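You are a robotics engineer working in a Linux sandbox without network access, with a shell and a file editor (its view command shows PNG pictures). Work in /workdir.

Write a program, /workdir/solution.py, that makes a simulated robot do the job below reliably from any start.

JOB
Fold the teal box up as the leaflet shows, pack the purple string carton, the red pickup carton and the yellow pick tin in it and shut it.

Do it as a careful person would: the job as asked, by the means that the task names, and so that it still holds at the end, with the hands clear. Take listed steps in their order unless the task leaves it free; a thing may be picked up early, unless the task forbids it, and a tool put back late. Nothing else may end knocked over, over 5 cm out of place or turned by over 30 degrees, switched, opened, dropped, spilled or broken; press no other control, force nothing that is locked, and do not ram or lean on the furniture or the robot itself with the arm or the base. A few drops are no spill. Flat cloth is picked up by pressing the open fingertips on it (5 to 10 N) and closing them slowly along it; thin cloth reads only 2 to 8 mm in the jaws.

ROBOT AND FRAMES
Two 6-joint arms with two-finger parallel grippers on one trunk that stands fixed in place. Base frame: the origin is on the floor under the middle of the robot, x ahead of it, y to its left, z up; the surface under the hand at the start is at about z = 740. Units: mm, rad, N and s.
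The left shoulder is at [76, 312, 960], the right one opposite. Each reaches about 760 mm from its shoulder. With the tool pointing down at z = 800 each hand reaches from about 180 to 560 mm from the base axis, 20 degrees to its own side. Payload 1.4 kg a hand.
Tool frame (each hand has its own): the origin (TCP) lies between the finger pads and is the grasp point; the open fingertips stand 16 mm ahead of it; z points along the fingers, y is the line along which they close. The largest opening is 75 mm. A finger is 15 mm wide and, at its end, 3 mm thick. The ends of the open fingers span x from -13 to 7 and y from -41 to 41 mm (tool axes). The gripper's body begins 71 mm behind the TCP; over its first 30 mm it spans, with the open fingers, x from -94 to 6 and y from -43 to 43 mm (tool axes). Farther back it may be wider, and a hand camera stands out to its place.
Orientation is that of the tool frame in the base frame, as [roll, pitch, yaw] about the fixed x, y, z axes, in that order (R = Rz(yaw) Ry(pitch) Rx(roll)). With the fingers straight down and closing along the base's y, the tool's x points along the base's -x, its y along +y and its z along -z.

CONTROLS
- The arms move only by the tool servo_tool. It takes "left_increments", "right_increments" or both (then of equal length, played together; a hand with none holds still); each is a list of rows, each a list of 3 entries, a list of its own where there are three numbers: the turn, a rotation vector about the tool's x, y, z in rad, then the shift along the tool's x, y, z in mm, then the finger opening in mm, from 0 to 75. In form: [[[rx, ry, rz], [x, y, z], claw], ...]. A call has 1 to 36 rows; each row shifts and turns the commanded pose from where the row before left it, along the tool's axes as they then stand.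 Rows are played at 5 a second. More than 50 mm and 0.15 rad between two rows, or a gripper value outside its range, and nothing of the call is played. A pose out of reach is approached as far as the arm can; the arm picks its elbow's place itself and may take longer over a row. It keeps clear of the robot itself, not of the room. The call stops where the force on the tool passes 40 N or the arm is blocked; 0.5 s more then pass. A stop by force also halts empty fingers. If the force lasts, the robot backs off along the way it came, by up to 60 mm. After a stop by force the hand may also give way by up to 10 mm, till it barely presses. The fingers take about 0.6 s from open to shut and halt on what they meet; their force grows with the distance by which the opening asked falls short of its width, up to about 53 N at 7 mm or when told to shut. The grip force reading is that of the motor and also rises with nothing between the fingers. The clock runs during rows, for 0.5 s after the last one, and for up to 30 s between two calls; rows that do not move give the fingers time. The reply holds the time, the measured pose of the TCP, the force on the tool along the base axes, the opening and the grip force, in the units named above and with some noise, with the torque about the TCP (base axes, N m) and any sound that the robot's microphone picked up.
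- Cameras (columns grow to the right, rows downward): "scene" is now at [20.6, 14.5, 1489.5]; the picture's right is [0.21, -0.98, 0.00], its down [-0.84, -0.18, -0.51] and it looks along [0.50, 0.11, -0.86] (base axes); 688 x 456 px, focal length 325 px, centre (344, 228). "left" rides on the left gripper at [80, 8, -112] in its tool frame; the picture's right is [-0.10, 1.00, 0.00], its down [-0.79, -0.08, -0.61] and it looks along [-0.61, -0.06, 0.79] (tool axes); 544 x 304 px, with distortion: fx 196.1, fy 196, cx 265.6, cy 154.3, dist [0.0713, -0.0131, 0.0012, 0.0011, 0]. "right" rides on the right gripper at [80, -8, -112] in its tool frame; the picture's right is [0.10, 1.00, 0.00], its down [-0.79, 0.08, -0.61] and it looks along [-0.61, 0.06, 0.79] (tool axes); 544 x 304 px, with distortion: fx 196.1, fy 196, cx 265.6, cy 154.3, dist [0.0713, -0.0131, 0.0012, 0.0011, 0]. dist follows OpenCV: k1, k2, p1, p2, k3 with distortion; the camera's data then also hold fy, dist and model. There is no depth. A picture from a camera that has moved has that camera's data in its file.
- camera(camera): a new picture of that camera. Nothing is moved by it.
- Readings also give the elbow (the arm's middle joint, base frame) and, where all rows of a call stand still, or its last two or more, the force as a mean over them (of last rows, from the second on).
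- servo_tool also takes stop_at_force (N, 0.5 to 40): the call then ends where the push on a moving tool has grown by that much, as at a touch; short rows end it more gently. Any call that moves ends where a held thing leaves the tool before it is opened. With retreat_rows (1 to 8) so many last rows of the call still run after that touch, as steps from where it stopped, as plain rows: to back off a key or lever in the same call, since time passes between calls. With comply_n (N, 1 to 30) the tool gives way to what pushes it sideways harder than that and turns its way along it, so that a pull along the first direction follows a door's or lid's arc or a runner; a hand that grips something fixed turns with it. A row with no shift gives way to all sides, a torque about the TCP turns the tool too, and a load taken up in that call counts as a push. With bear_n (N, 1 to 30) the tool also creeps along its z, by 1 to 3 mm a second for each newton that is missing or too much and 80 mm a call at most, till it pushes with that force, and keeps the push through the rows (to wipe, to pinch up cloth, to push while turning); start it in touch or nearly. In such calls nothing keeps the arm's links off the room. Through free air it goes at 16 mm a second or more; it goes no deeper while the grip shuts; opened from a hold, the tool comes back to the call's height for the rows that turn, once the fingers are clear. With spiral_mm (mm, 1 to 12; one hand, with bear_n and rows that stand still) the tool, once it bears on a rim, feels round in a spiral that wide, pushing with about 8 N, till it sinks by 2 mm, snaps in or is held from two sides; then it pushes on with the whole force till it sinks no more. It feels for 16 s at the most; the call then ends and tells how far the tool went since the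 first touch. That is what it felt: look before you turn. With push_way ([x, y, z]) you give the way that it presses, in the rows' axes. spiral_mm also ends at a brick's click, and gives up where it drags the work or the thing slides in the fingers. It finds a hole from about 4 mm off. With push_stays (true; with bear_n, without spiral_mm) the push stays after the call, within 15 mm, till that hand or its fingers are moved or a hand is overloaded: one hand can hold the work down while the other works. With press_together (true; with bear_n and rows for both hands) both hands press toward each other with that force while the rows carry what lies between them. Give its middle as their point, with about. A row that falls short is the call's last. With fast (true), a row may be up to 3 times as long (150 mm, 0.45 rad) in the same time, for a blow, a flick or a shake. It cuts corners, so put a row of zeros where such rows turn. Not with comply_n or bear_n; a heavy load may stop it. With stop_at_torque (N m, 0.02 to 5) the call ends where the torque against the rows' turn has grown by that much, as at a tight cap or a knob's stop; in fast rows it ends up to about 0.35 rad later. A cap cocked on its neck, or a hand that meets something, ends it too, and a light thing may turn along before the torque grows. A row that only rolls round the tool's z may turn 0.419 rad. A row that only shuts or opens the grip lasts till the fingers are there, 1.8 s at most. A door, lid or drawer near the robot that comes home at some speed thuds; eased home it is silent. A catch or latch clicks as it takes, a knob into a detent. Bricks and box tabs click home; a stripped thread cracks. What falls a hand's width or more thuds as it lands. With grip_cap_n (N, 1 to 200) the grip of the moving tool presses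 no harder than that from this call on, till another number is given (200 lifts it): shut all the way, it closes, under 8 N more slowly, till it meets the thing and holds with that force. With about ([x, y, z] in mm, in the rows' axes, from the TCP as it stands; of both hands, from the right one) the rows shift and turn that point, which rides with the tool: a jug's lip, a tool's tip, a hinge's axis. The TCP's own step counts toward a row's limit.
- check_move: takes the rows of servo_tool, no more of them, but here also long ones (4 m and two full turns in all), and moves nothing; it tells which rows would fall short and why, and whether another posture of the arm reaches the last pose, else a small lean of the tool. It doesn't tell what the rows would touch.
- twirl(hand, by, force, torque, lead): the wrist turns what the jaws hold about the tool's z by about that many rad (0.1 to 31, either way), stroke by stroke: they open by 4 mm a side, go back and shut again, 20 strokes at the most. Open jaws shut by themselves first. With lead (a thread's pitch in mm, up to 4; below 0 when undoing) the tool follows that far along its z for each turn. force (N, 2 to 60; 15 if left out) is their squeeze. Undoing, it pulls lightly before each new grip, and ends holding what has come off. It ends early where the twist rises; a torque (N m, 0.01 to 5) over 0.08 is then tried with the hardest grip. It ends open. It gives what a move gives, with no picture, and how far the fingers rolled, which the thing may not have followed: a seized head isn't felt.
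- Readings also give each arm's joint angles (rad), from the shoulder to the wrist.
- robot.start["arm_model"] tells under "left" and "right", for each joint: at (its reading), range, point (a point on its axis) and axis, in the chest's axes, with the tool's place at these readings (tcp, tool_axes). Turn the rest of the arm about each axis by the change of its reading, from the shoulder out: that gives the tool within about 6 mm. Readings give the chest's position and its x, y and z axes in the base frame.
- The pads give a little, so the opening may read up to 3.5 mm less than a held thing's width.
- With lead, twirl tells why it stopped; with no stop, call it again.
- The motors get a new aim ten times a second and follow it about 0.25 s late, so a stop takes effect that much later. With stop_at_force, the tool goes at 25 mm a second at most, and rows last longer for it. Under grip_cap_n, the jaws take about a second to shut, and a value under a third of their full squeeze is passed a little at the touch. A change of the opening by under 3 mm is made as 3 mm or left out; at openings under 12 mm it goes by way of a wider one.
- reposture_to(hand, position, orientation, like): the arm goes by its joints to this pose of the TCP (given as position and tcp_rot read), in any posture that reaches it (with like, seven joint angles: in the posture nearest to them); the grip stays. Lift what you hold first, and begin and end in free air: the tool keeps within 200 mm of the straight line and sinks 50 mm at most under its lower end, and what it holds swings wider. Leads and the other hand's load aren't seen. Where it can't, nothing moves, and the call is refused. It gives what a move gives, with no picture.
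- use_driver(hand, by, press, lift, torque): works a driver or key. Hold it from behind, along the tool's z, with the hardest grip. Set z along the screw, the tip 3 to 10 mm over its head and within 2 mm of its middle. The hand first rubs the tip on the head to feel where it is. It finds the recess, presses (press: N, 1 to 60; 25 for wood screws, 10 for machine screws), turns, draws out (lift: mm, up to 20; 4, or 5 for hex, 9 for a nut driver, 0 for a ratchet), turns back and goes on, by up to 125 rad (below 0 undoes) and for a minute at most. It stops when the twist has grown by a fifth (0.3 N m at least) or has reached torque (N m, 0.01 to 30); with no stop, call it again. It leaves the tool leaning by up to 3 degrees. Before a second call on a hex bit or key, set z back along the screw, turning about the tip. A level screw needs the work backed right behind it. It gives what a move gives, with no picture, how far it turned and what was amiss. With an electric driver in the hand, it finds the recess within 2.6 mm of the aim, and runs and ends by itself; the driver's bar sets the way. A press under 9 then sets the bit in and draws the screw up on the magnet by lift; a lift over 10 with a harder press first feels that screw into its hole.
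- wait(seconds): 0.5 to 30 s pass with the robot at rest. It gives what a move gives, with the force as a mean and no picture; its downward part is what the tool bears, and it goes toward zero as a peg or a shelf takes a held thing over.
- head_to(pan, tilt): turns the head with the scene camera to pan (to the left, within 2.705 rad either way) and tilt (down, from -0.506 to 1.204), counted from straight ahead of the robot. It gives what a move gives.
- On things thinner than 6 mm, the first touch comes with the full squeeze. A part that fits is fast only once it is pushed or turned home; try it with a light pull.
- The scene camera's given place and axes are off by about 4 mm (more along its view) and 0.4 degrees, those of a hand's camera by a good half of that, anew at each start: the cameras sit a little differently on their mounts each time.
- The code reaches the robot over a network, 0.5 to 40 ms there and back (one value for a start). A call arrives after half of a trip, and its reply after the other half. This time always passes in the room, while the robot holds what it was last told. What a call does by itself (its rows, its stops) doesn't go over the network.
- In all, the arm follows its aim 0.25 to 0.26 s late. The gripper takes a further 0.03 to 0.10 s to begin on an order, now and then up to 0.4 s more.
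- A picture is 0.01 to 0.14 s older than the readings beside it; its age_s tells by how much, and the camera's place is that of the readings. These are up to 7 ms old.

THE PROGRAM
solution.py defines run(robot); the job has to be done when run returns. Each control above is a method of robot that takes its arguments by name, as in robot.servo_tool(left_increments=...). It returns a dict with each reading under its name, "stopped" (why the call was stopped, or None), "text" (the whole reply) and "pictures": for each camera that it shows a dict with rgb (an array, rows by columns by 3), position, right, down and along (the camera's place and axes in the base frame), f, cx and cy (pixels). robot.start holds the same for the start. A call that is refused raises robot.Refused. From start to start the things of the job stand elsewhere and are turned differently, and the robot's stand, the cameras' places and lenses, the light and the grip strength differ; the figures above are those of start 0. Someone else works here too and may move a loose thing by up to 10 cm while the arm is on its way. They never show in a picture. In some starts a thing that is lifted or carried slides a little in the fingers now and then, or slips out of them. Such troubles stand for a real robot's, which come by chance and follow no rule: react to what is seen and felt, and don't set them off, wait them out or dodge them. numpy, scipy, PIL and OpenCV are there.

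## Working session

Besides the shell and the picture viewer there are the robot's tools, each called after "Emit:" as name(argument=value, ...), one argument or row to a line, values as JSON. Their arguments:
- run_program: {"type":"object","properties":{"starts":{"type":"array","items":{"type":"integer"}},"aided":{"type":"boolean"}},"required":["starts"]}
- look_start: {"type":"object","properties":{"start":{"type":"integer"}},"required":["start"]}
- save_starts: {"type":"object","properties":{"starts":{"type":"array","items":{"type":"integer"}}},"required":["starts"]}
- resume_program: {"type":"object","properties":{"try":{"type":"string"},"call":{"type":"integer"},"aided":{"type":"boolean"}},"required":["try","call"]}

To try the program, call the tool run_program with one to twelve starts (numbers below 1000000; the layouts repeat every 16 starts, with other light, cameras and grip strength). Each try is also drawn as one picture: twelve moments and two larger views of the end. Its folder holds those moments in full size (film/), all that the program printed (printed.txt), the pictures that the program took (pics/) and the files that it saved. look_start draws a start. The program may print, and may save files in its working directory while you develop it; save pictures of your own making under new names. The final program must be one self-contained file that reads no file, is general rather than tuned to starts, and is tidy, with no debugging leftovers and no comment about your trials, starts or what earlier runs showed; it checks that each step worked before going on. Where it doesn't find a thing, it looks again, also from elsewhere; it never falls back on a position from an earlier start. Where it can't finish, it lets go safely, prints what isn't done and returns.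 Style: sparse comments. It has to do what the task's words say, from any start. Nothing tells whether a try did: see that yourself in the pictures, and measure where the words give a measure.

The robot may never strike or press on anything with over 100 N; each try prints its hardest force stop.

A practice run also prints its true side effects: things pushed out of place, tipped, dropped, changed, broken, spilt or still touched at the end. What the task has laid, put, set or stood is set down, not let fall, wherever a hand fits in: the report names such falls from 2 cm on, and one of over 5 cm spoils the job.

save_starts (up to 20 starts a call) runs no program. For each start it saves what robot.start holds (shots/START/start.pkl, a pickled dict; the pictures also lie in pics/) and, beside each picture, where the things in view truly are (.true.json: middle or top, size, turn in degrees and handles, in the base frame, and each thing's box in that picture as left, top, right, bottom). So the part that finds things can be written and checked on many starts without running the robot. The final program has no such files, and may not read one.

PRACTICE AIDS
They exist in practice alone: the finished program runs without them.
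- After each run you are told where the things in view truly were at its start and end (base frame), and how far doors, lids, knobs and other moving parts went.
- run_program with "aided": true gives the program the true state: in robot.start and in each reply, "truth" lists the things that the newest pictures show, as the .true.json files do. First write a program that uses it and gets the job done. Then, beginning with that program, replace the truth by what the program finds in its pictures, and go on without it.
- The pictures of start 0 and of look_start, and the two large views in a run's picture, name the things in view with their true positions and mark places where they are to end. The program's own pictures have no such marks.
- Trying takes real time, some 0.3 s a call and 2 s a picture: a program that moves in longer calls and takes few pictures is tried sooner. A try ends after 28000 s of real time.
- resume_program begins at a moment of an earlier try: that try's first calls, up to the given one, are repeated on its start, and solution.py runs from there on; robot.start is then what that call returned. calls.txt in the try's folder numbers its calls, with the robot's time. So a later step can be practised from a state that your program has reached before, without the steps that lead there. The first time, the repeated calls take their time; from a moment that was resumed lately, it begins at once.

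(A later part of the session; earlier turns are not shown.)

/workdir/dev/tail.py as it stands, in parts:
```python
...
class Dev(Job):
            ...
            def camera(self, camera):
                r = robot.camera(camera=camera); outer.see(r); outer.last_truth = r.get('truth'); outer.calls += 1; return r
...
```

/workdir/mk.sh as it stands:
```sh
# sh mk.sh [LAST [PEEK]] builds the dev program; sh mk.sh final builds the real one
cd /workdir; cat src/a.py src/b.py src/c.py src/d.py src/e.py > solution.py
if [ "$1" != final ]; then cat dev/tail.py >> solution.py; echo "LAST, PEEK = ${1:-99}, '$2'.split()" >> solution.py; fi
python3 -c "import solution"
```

Emit:
run_program(
  starts=[82,87],
  aided=true,
)

```text
start 82: the program ran to its end; ended at 266 s after 134 calls; force stops 0; side effects: order box inner is still touched; picture: runs/087_start82/film.png
truly, at the start (base frame, mm): teal box middle [418.0, -189.0, 741.0], turned 163.0 degrees; purple string carton middle [600.0, 76.0, 750.0], turned 0.0 degrees; teal box inside top [418.0, -191.0, 743.0], turned 163.0 degrees; red pickup carton middle [455.0, 86.0, 753.0], turned 3.0 degrees; yellow pick tin middle [401.0, 172.0, 749.0], turned -155.0 degrees; teal box right side middle [296.0, -151.0, 741.0], turned to 0.0 degrees (shut 90.0, open 0.0); teal box right back ear middle [261.0, -263.0, 741.0], turned to 0.0 degrees (shut 90.0, open 0.0); teal box back wall middle [383.0, -302.0, 741.0], turned to -0.0 degrees (shut 90.0, open 0.0); teal box right front ear middle [331.0, -39.0, 741.0], turned to -0.0 degrees (shut 90.0, open 0.0); teal box front wall middle [453.0, -76.0, 741.0], turned to -0.0 degrees (shut 90.0, open 0.0); teal box wall top middle [462.0, -48.0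, 741.0], turned to -0.0 degrees (shut 90.0, open 0.0); teal box left side middle [541.0, -227.0, 741.0], turned to 0.0 degrees (shut 90.0, open 0.0); teal box right lid wing middle [236.0, -378.0, 741.0], turned to 0.0 degrees (shut 90.0, open 0.0); teal box lid middle [349.0, -410.0, 741.0], turned to 0.0 degrees (shut 90.0, open 0.0); teal box left back ear middle [506.0, -340.0, 741.0], turned to 0.0 degrees (shut 90.0, open 0.0); teal box inner wall middle [471.0, -20.0, 741.0], turned to -0.0 degrees (shut 90.0, open 0.0)
truly, at the end (base frame, mm): teal box middle [367.0, -226.0, 742.0], turned 177.0 degrees; purple string carton middle [600.0, 76.0, 750.0], turned 0.0 degrees; teal box inside top [367.0, -228.0, 743.0], turned 177.0 degrees; red pickup carton middle [455.0, 86.0, 753.0], turned 3.0 degrees; yellow pick tin middle [401.0, 172.0, 749.0], turned -155.0 degrees; teal box inner wall middle [376.0, -57.0, 762.0], turned to 30.4 degrees (shut 90.0, open 0.0); teal box wall top middle [374.0, -79.0, 743.0], turned to 14.1 degrees (shut 90.0, open 0.0); teal box front wall middle [373.0, -108.0, 742.0], turned to 0.7 degrees (shut 90.0, open 0.0); teal box right front ear middle [245.0, -102.0, 742.0], turned to 0.1 degrees (shut 90.0, open 0.0); teal box left front ear middle [501.0, -116.0, 742.0], turned to 0.1 degrees (shut 90.0, open 0.0); teal box right side middle [239.0, -220.0, 742.0], turned to 0.0 degrees (shut 90.0, open 0.0); teal box left side middle [495.0, -233.0, 742.0], turned to 0.0 degrees (shut 90.0, open 0.0); teal box right lid wing middle [237.0, -455.0, 742.0], turned to 0.0 degrees (shut 90.0, open 0.0); teal box lid flap middle [349.0, -566.0, 742.0], turned to 0.0 degrees (shut 90.0, open 0.0); teal box lid middle [355.0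, -457.0, 741.0], turned to 0.0 degrees (shut 90.0, open 0.0); teal box back wall middle [361.0, -344.0, 742.0], turned to -0.0 degrees (shut 90.0, open 0.0)
truly, parts that move: teal box right side turns from 90 (shut) to 0 (open) degrees: 0 at the start, -4.1 to 0.3 on the way, 0 at the end; teal box right back ear turns from 90 (shut) to 0 (open) degrees: 0 at the start, 0 to 2.1 on the way, 1.2 at the end; teal box back wall turns from 90 (shut) to 0 (open) degrees: -0 at the start, -0.2 to 1.9 on the way, -0 at the end; teal box right front ear turns from 90 (shut) to 0 (open) degrees: -0 at the start, -0 to 0.1 on the way, 0.1 at the end; teal box front wall turns from 90 (shut) to 0 (open) degrees: -0 at the start, -0 to 6.8 on the way, 0.7 at the end; teal box wall top turns from 90 (shut) to 0 (open) degrees: -0 at the start, -0 to 14.1 on the way, 14.1 at the end; teal box left side turns from 90 (shut) to 0 (open) degrees: 0 at the start, -0.1 to 0.2 on the way, 0 at the end; teal box right lid wing turns from 90 (shut) to 0 (open) degrees: 0 at the start, 0 to 0 on the way, 0 at the end
Setback while trying to lay the blank out: a pose was out of reach.

start 87: the program ran to its end; ended at 214 s after 103 calls; force stops 0; side effects: order box inner is still touched; picture: runs/087_start87/film.png
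truly, at the start (base frame, mm): teal box middle [412.0, -72.0, 741.0], turned 179.0 degrees; purple string carton middle [459.0, 192.0, 750.0], turned 60.0 degrees; teal box inside top [412.0, -74.0, 743.0], turned 179.0 degrees; red pickup carton middle [355.0, 230.0, 753.0], turned 75.0 degrees; yellow pick tin middle [587.0, 153.0, 749.0], turned -84.0 degrees; teal box right side middle [283.0, -71.0, 741.0], turned to 0.0 degrees (shut 90.0, open 0.0); teal box right front ear middle [285.0, 47.0, 741.0], turned to -0.0 degrees (shut 90.0, open 0.0); teal box inner wall middle [413.0, 106.0, 741.0], turned to -0.0 degrees (shut 90.0, open 0.0); teal box wall top middle [413.0, 76.0, 741.0], turned to -0.0 degrees (shut 90.0, open 0.0); teal box right back ear middle [283.0, -188.0, 741.0], turned to 0.0 degrees (shut 90.0, open 0.0); teal box front wall middle [413.0, 46.0, 741.0], turned to -0.0 degrees (shut 90.0, open 0.0); teal box back wall middle [411.0, -190.0, 741.0], turned to -0.0 degrees (shut 90.0, open 0.0); teal box left front ear middle [541.0, 44.0, 741.0], turned to -0.0 degrees (shut 90.0, open 0.0); teal box right lid wing middle [292.0, -306.0, 741.0], turned to 0.0 degrees (shut 90.0, open 0.0); teal box left side middle [540.0, -73.0, 741.0], turned to 0.0 degrees (shut 90.0, open 0.0); caddy middle [450.0, 440.0, 756.0], turned -90.0 degrees
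truly, at the end (base frame, mm): teal box middle [373.0, -124.0, 741.0], turned -179.0 degrees; purple string carton middle [459.0, 192.0, 750.0], turned 60.0 degrees; teal box inside top [373.0, -126.0, 743.0], turned -179.0 degrees; red pickup carton middle [355.0, 230.0, 753.0], turned 75.0 degrees; yellow pick tin middle [587.0, 153.0, 749.0], turned -84.0 degrees; teal box inner wall middle [368.0, 45.0, 762.0], turned to 32.7 degrees (shut 90.0, open 0.0); teal box wall top middle [369.0, 24.0, 742.0], turned to 13.1 degrees (shut 90.0, open 0.0); teal box front wall middle [370.0, -6.0, 741.0], turned to -0.0 degrees (shut 90.0, open 0.0); teal box right front ear middle [242.0, -10.0, 742.0], turned to 0.2 degrees (shut 90.0, open 0.0); teal box left front ear middle [498.0, -4.0, 742.0], turned to 0.6 degrees (shut 90.0, open 0.0); teal box right side middle [244.0, -128.0, 742.0], turned to 0.0 degrees (shut 90.0, open 0.0); teal box left side middle [501.0, -121.0, 742.0], turned to 0.0 degrees (shut 90.0, open 0.0); teal box lid flap middle [381.0, -464.0, 742.0], turned to 0.0 degrees (shut 90.0, open 0.0); teal box right lid wing middle [260.0, -362.0, 742.0], turned to 0.0 degrees (shut 90.0, open 0.0); teal box back wall middle [375.0, -243.0, 741.0], turned to -0.0 degrees (shut 90.0, open 0.0); teal box lid middle [378.0, -356.0, 741.0], turned to 0.0 degrees (shut 90.0, open 0.0)
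truly, parts that move: teal box right side turns from 90 (shut) to 0 (open) degrees: 0 at the start, -4.2 to 0 on the way, 0 at the end; teal box right front ear turns from 90 (shut) to 0 (open) degrees: -0 at the start, -0 to 0.2 on the way, 0.2 at the end; teal box inner wall turns from 90 (shut) to 0 (open) degrees: -0 at the start, -0 to 32.7 on the way, 32.7 at the end; teal box wall top turns from 90 (shut) to 0 (open) degrees: -0 at the start, -0 to 13.6 on the way, 13.1 at the end; teal box right back ear turns from 90 (shut) to 0 (open) degrees: 0 at the start, 0 to 2.1 on the way, 1.2 at the end; teal box front wall turns from 90 (shut) to 0 (open) degrees: -0 at the start, -0 to 5.9 on the way, -0 at the end; teal box back wall turns from 90 (shut) to 0 (open) degrees: -0 at the start, -0.7 to 1.5 on the way, -0 at the end; teal box left front ear turns from 90 (shut) to 0 (open) degrees: -0 at the start, -0 to 0.8 on the way, 0.6 at the end
```

```bash
cd /workdir; for s in 87 82; do echo "=== $s"; awk '/STEP 2/,/STEP 3/' runs/087_start$s/log.txt | grep -v "^         T" | cut -c1-200; done
```

```text
=== 87
STEP 2 lay the blank out | call 18 clock 40.4 real 50
  choose plan_nudge worth 0.17 room 0.20
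  nudge [410.6 -80.4  -0.7] -> [368.9 -83.5   9. ] goal [ 372.8 -110.4   -0. ]
    49 begin r [164.7 115.3  17. ] err [-0.3  3.1  5.1] F [-0.8 -2.   1.4] w 0.0
    50 lay_out r [161.  112.3   0.9] err [ 4.1  3.4 17.7] F [-4.9 -4.3  3.9] w 0.0
    53 lay_out r [100.7 130.3   3.6] err [14.8  1.5 18. ] F [3.  2.3 1.4] w 0.0
    54 lay_out r [ 94.1 133.    3.5] err [14.9  1.7 17.9] F [2.9 1.2 0.4] w 0.0
    55 lay_out r [ 94.  133.    3.5] err [15.6  1.6 17.9] F [3.2 1.5 1.9] w 0.0
    56 lay_out r [157.2 107.5  51.1] err [ 0.5 -4.1 -2.5] F [ 4.3  4.4 -3.3] w 0.0
  look #13 62s trust 0.88 [368.2 -84.7   7.4] roll -0  | T[[368. -76. 742.] 8 tilt 0] 
  choose plan_nudge worth 0.12 room 0.15
  nudge [368.2 -84.7   7.4] -> [374.  -99.3   4. ] goal [372.8 -99.7  -0. ]
    70 begin r [128.4 159.3  18.3] err [-2.9 -0.4  1.8] F [-0.1 -0.3  1.1] w 0.0
    72 lay_out r [124.8 156.5   4.3] err [ 1.8  1.7 14. ] F [-2.2 -1.2  4. ] w 0.0
    74 lay_out r [135.9 139.3   4.5] err [ 0.6 15.6 14.4] F [-3.2 -0.1  2.6] w 0.0
    75 lay_out r [141.2 131.5   4.4] err [-1.4 18.5 14.3] F [0.9 4.  3.4] w 0.0
    76 lay_out r [141.7 130.8   4.1] err [-3.3 21.4 14.2] F [-2.2  3.5  3.7] w 0.0
    77 lay_out r [127.6 154.   49.8] err [-1.3  0.2 -4.3] F [ 3.1  3.  -3.4] w 0.0
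  look #19 82s trust 0.88 [371.1 -96.6   4.8] roll -0  | T[[371. -88. 741.] 5 tilt 0] 
  choose plan_nudge worth 0.18 room 0.20
  nudge [371.1 -96.6   4.8] -> [ 376.2 -111.2    1.5] goal [ 372.8 -111.6   -0. ]
    90 begin r [131.7 160.9  20.1] err [-0.4  1.   4.6] F [-0.1 -0.1  0.6] w 0.0
    92 lay_out r [127.4 158.1   3.5] err [ 2.8  2.9 13.1] F [0.2 0.7 3.6] w 0.0
    94 lay_out r [131.6 150.4   3.5] err [-5.1 25.6 13.6] F [-3.1  2.3  3.3] w 0.0
    95 lay_out r [144.8 130.6   3.1] err [-3.2 25.8 13.2] F [-8.3 -0.9  2.5] w 0.0
    96 lay_out r [145.3 130.1   3.3] err [-2.2 27.6 13.5] F [1.8 5.4 2.8] w 0.0
    97 lay_out r [130.6 152.9  48.4] err [-2.4  0.1 -4.8] F [ 4.7  4.9 -2.3] w 0.0
  look #25 102s trust 0.88 [ 375.6 -108.4    1.8] roll -0  | T[[ 375. -100.  741.] 2 tilt 0] 
STEP 3 calibrate the right arm | call 60 clock 101.8 real 144
=== 82
STEP 2 lay the blank out | call 18 clock 40.0 real 49
  choose plan_nudge worth 0.18 room 0.20
  nudge [ 417.5 -187.7  -17.5] -> [ 378.8 -178.8   -8.3] goal [ 374.6 -202.7   -0. ]
    48 begin r [166.5 113.9  16.6] err [1.5 1.8 4.7] F [0.5 0.6 1.1] w 0.0
    49 lay_out r [162.3 110.7  -0.7] err [ 5.   1.8 13.4] F [-2.5 -3.7  3.7] w 0.0
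    52 lay_out r [107.2 130.8   1.1] err [17.5  2.5 13.3] F [3.4 1.1 2.7] w 0.0
    53 lay_out r [ 97.8 133.8   1.8] err [17.6  4.1 14.1] F [3.2 3.6 0.7] w 0.0
    54 lay_out r [ 97.4 133.6   1.7] err [18.2  5.3 13.9] F [3.2 1.6 1.1] w 0.0
    56 lay_out r [158.1 111.6  46.6] err [ 1.1 -1.3 -5.2] F [ 0.4  0.3 -1.9] w 0.0
  look #13 60s trust 0.89 [ 378.6 -178.    -9.6] roll -0  | T[[ 379. -180.  742.] -9 tilt 0] 
  choose plan_nudge worth 0.08 room 0.10
  nudge [ 378.6 -178.    -9.6] -> [ 388.9 -179.2   -3.1] goal [ 374.6 -193.    -0. ]
      ! ["right hand out of reach, approached as far as the arm can: row 3 (row 3: the arm would meet the robot's body; short by 16.0 mm and 0.0 rad)"]
    67 begin r [-151.4 -271.5   30. ] err [ 2.5 -1.1 18.5] F [ 0.8 -1.4  0.2] w 0.0
  SETBACK Setback('a pose was out of reach') ['lay_out', 'begin', 'go', 'go', 'play'] T[[ 379. -180.  742.] -9 tilt 0] 
  RECOVER
    68 let_go r [-152.6 -270.3   45.5] err [-1.2  1.4 14.7] F [-0.8 -0.2 -0.6] w 0.0
    69 let_go r [-132.4 -271.8  152.4] err [-2.3 -0.2 14.1] F [-1.4 -1.2 -2.3] w 0.0
  look #14 73s trust 0.89 [ 379.  -178.    -9.6] roll -0  | T[[ 379. -180.  742.] -9 tilt 0] 
  choose plan_nudge worth 0.19 room 0.20
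  nudge [ 379.  -178.    -9.6] -> [ 416.2 -184.3   -9.6] goal [ 374.6 -193.    -0. ]
    84 begin r [  1.7 -71.   18.1] err [1.6 1.9 3. ] F [-0.5 -0.4  2.1] w 0.0
    86 lay_out r [ -7.1 -72.5   2.6] err [ 9.5  1.6 15.2] F [-0.9  0.  11.3] w 0.0
    87 lay_out r [ -4.7 -74.1   2.5] err [-22.7   0.1  18.2] F [-5.7  2.5 13.6] w 0.0
    89 lay_out r [ 12.3 -78.3   2.3] err [-43.2  -4.9  17.4] F [-8.4  0.4 11.4] w 0.0
    90 lay_out r [ 33.  -77.3   2.4] err [-45.2  -8.7  17.3] F [-7.1 -0.7 11.2] w 0.0
    91 lay_out r [ -7.4 -77.6  49.1] err [-2.6 -0.3 -3.3] F [ 0.   0.3 -2.7] w 0.0
  look #20 97s trust 0.92 [ 412.1 -187.1   -9.6] roll -0  | T[[ 413. -189.  741.] -9 tilt 0] 
  choose plan_nudge worth 0.18 room 0.20
  nudge [ 412.1 -187.1   -9.6] -> [ 382.9 -183.9   -2.8] goal [ 374.6 -202.1   -0. ]
    105 begin r [164.5 112.6  15.3] err [-0.6  0.5  3.3] F [0.2 1.4 0.7] w 0.0
    106 lay_out r [159.5 110.7  -0.8] err [ 2.7  1.5 13.3] F [-1.3 -0.5  3.8] w 0.0
    108 lay_out r [119.5 126.1   0.8] err [14.8  1.6 13.3] F [4.5 2.3 1. ] w 0.0
    109 lay_out r [112.8 128.1   0.7] err [14.5  1.9 13.2] F [-0.2 -2.1  2.1] w 0.0
    110 lay_out r [112.9 128.1   1. ] err [15.   2.1 13.4] F [2.7 0.7 1.7] w 0.0
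    112 lay_out r [155.2 109.2  48.7] err [-1.4 -2.8 -2.4] F [ 1.5 -0.8 -2.4] w 0.0
  look #26 116s trust 0.89 [ 382.3 -183.5   -3.8] roll -0  | T[[ 383. -185.  742.] -4 tilt 0] 
  choose plan_nudge worth 0.18 room 0.19
  nudge [ 382.3 -183.5   -3.8] -> [ 381.4 -198.3   -3.8] goal [ 374.6 -198.5   -0. ]
    125 begin r [  6.6 216.5  17.1] err [-0.2  1.3  3.4] F [-0.4  1.3  0.8] w 0.0
    126 lay_out r [  4.2 213.7   1.9] err [1.8 3.1 8.6] F [-1.1 -1.7  2. ] w 0.0
    128 lay_out r [  5.  209.8   2. ] err [ 2.5 22.1  9.3] F [2.4 3.4 1.6] w 0.0
    129 lay_out r [  8.5 192.3   2. ] err [ 4.5 21.3  9.4] F [2.1 3.3 1.5] w 0.0
    130 lay_out r [  8. 191.   2.] err [ 5.5 21.1  9.3] F [0.8 3.3 1.6] w 0.0
    131 lay_out r [  6.  206.   48.2] err [-1.9  0.1 -3.8] F [ 4.1  4.9 -1.6] w 0.0
  look #32 136s trust 0.89 [ 382.5 -195.9   -4. ] roll -0  | T[[ 382. -198.  742.] -4 tilt 0] 
  choose plan_nudge worth 0.20 room 0.20
  nudge [ 382.5 -195.9   -4. ] -> [ 372.2 -195.4   -1.6] goal [ 374.6 -195.9   -0. ]
    143 begin r [165.5 113.7  14.9] err [0.6 1.5 3. ] F [-1.5 -1.7  0.7] w 0.0
    145 lay_out r [160.7 112.1  -1.1] err [ 2.9  2.  10.2] F [-11.   -7.7   4.9] w 0.0
    147 lay_out r [152.7 115.6  -0.3] err [18.3 -0.5 10.3] F [4.4 1.  0.4] w 0.0
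    148 lay_out r [141.  118.4  -0.1] err [17.3  0.  10.5] F [4.1 1.4 1.5] w 0.0
    149 lay_out r [140.8 118.4  -0.2] err [17.2  0.3 10.4] F [3.9 1.3 1.5] w 0.0
    150 lay_out r [156.2 108.8  47.5] err [ 0.4 -3.4 -2.4] F [ 2.3  1.  -2.7] w 0.0
  look #38 154s trust 0.86 [ 372.  -197.4   -2.1] roll -0  | T[[ 371. -199.  742.] -2 tilt 0] 
STEP 3 calibrate the right arm | call 95 clock 154.1 real 212
```

```bash
cd /workdir; cat > solution.py <<'E'
def run(robot):
    s = robot.start
    print({k: s[k] for k in ('clock','stopped','right_position','right_tcp_rot','right_contact_force','right_torque','right_joint angles')})
    print(s['text'][:400])
    robot.camera(camera='scene'); robot.camera(camera='right')
E
```

```text
(no output)
```

Emit:
resume_program(
  try="086_start87",
  call=32,
)

```text
start 87: the program ran to its end; ended at 73 s after 2 calls; force stops 1, the hardest at 40 N; side effects: none; picture: runs/088_start87/film.png
truly, at the start (base frame, mm): teal box middle [412.0, -72.0, 741.0], turned 179.0 degrees; purple string carton middle [459.0, 192.0, 750.0], turned 60.0 degrees; teal box inside top [412.0, -74.0, 743.0], turned 179.0 degrees; red pickup carton middle [355.0, 230.0, 753.0], turned 75.0 degrees; yellow pick tin middle [587.0, 153.0, 749.0], turned -84.0 degrees; teal box right side middle [283.0, -71.0, 741.0], turned to 0.0 degrees (shut 90.0, open 0.0); teal box right front ear middle [285.0, 47.0, 741.0], turned to -0.0 degrees (shut 90.0, open 0.0); teal box inner wall middle [413.0, 106.0, 741.0], turned to -0.0 degrees (shut 90.0, open 0.0); teal box wall top middle [413.0, 76.0, 741.0], turned to -0.0 degrees (shut 90.0, open 0.0); teal box right back ear middle [283.0, -188.0, 741.0], turned to 0.0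 degrees (shut 90.0, open 0.0); teal box front wall middle [413.0, 46.0, 741.0], turned to -0.0 degrees (shut 90.0, open 0.0); teal box back wall middle [411.0, -190.0, 741.0], turned to -0.0 degrees (shut 90.0, open 0.0); teal box left front ear middle [541.0, 44.0, 741.0], turned to -0.0 degrees (shut 90.0, open 0.0); teal box right lid wing middle [292.0, -306.0, 741.0], turned to 0.0 degrees (shut 90.0, open 0.0); teal box left side middle [540.0, -73.0, 741.0], turned to 0.0 degrees (shut 90.0, open 0.0); caddy middle [450.0, 440.0, 756.0], turned -90.0 degrees
truly, at the end (base frame, mm): teal box middle [371.0, -88.0, 741.0], turned -175.0 degrees; purple string carton middle [527.0, 232.0, 750.0], turned 59.0 degrees; teal box inside top [372.0, -89.0, 743.0], turned -175.0 degrees; red pickup carton middle [355.0, 230.0, 753.0], turned 75.0 degrees; yellow pick tin middle [587.0, 153.0, 749.0], turned -84.0 degrees; teal box left front ear middle [489.0, 40.0, 742.0], turned to 0.0 degrees (shut 90.0, open 0.0); teal box wall top middle [359.0, 60.0, 742.0], turned to 0.0 degrees (shut 90.0, open 0.0); teal box inner wall middle [356.0, 89.0, 742.0], turned to -0.0 degrees (shut 90.0, open 0.0); teal box front wall middle [361.0, 30.0, 742.0], turned to 0.0 degrees (shut 90.0, open 0.0); teal box left side middle [499.0, -77.0, 742.0], turned to 0.0 degrees (shut 90.0, open 0.0); teal box right front ear middle [234.0, 19.0, 742.0], turned to 0.0 degrees (shut 90.0, open 0.0); teal box left back ear middle [509.0, -194.0, 742.0], turned to 0.0 degrees (shut 90.0, open 0.0); teal box right side middle [244.0, -98.0, 741.0], turned to 0.0 degrees (shut 90.0, open 0.0); teal box back wall middle [381.0, -205.0, 742.0], turned to 0.0 degrees (shut 90.0, open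 0.0); caddy middle [450.0, 440.0, 756.0], turned -90.0 degrees; box leaflet middle [736.0, -170.0, 873.0], turned -87.0 degrees
truly, parts that move: teal box right side turns from 90 (shut) to 0 (open) degrees: 0 at the start, 0 to 0 on the way, 0 at the end; teal box right front ear turns from 90 (shut) to 0 (open) degrees: -0 at the start, -0 to -0 on the way, 0 at the end; teal box inner wall turns from 90 (shut) to 0 (open) degrees: -0 at the start, -0 to -0 on the way, -0 at the end; teal box wall top turns from 90 (shut) to 0 (open) degrees: -0 at the start, -0 to -0 on the way, 0 at the end; teal box right back ear turns from 90 (shut) to 0 (open) degrees: 0 at the start, 0 to 0 on the way, 0 at the end; teal box front wall turns from 90 (shut) to 0 (open) degrees: -0 at the start, -0 to -0 on the way, 0 at the end; teal box back wall turns from 90 (shut) to 0 (open) degrees: -0 at the start, -0 to -0 on the way, 0 at the end; teal box left front ear turns from 90 (shut) to 0 (open) degrees: -0 at the start, -0 to -0 on the way, 0 at the end
{'clock': 73.3, 'stopped': 'stopped in row 2 (right hand): the force on the tool passed its limit at 40 N (the readings are from after the stop); the commanded pose is now the measured one', 'right_position': [473.8, 87.8, 764.4], 'right_tcp_rot': [2.979, 0.665, -3.121], 'right_contact_force': [1.1, 1.1, 0.4], 'right_torque': [0.08, -0.02, 0.02], 'right_joint angles': [0.803, 0.979, 0.0, 1.353, 0.195, 1.892, 0.625]}
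clock: 73.3
left_position: [250.6, 521.2, 997.4]
left_tcp_rot: [3.126, 0.424, -2.361]
left_contact_force: [0.0, -0.4, -0.1]
left_torque: [0.02, 0.0, -0.02]
left_width: 0.0
left_finger_force: 44.6
left_joint angles: [-0.859, -0.147, 0.0, 1.904, 0.96, 1.553, -0.072]
left_elbow: [47.9, 285.9, 1221.0]
right_position: [473.8, 87.8, 764.4]
right_tcp_rot: [2.979, 0.665, -3.121]
right_contact_force: [1.1,
```

```bash
cd /workdir; ls runs/088_start87/pics | grep png; python3 - <<'E'
import cv2, numpy as np, glob
a=[cv2.imread(f) for f in ['runs/086_start87/pics/035_scene.png', sorted(glob.glob('runs/088_start87/pics/*_scene.png'))[-1], 'runs/086_start87/pics/047_scene.png']]
a=[cv2.resize(i[100:330,100:420],None,fx=1.6,fy=1.6,interpolation=cv2.INTER_CUBIC) for i in a]
cv2.imwrite('/tmp/m.png',np.hstack(a))
E
```

```text
044_scene.png
045_right.png
```

View /tmp/m.png

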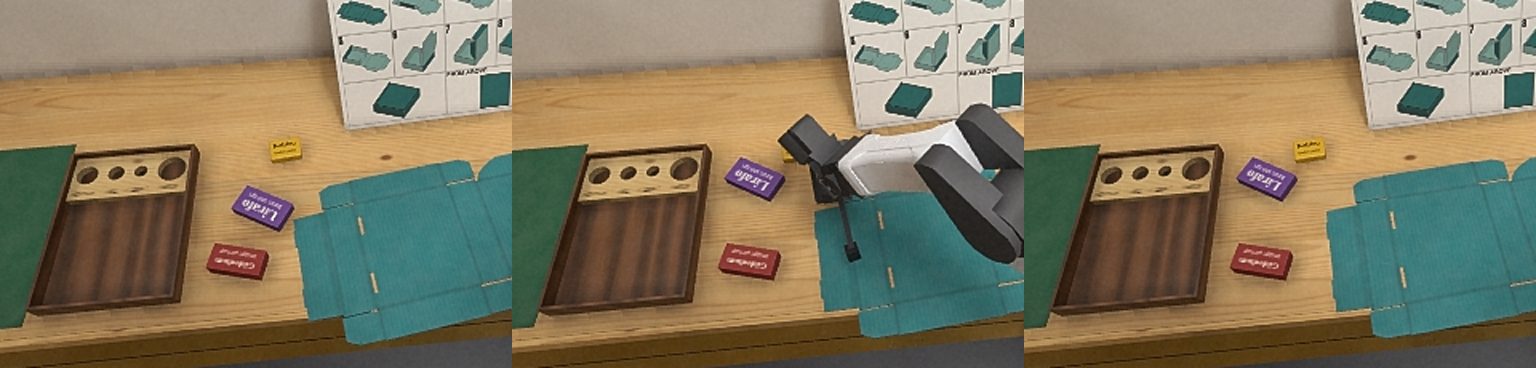

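```bash
cd /workdir; sh mk.sh final; cmp solution.py /tmp/solution_086.py && echo same
```

```text
same
```

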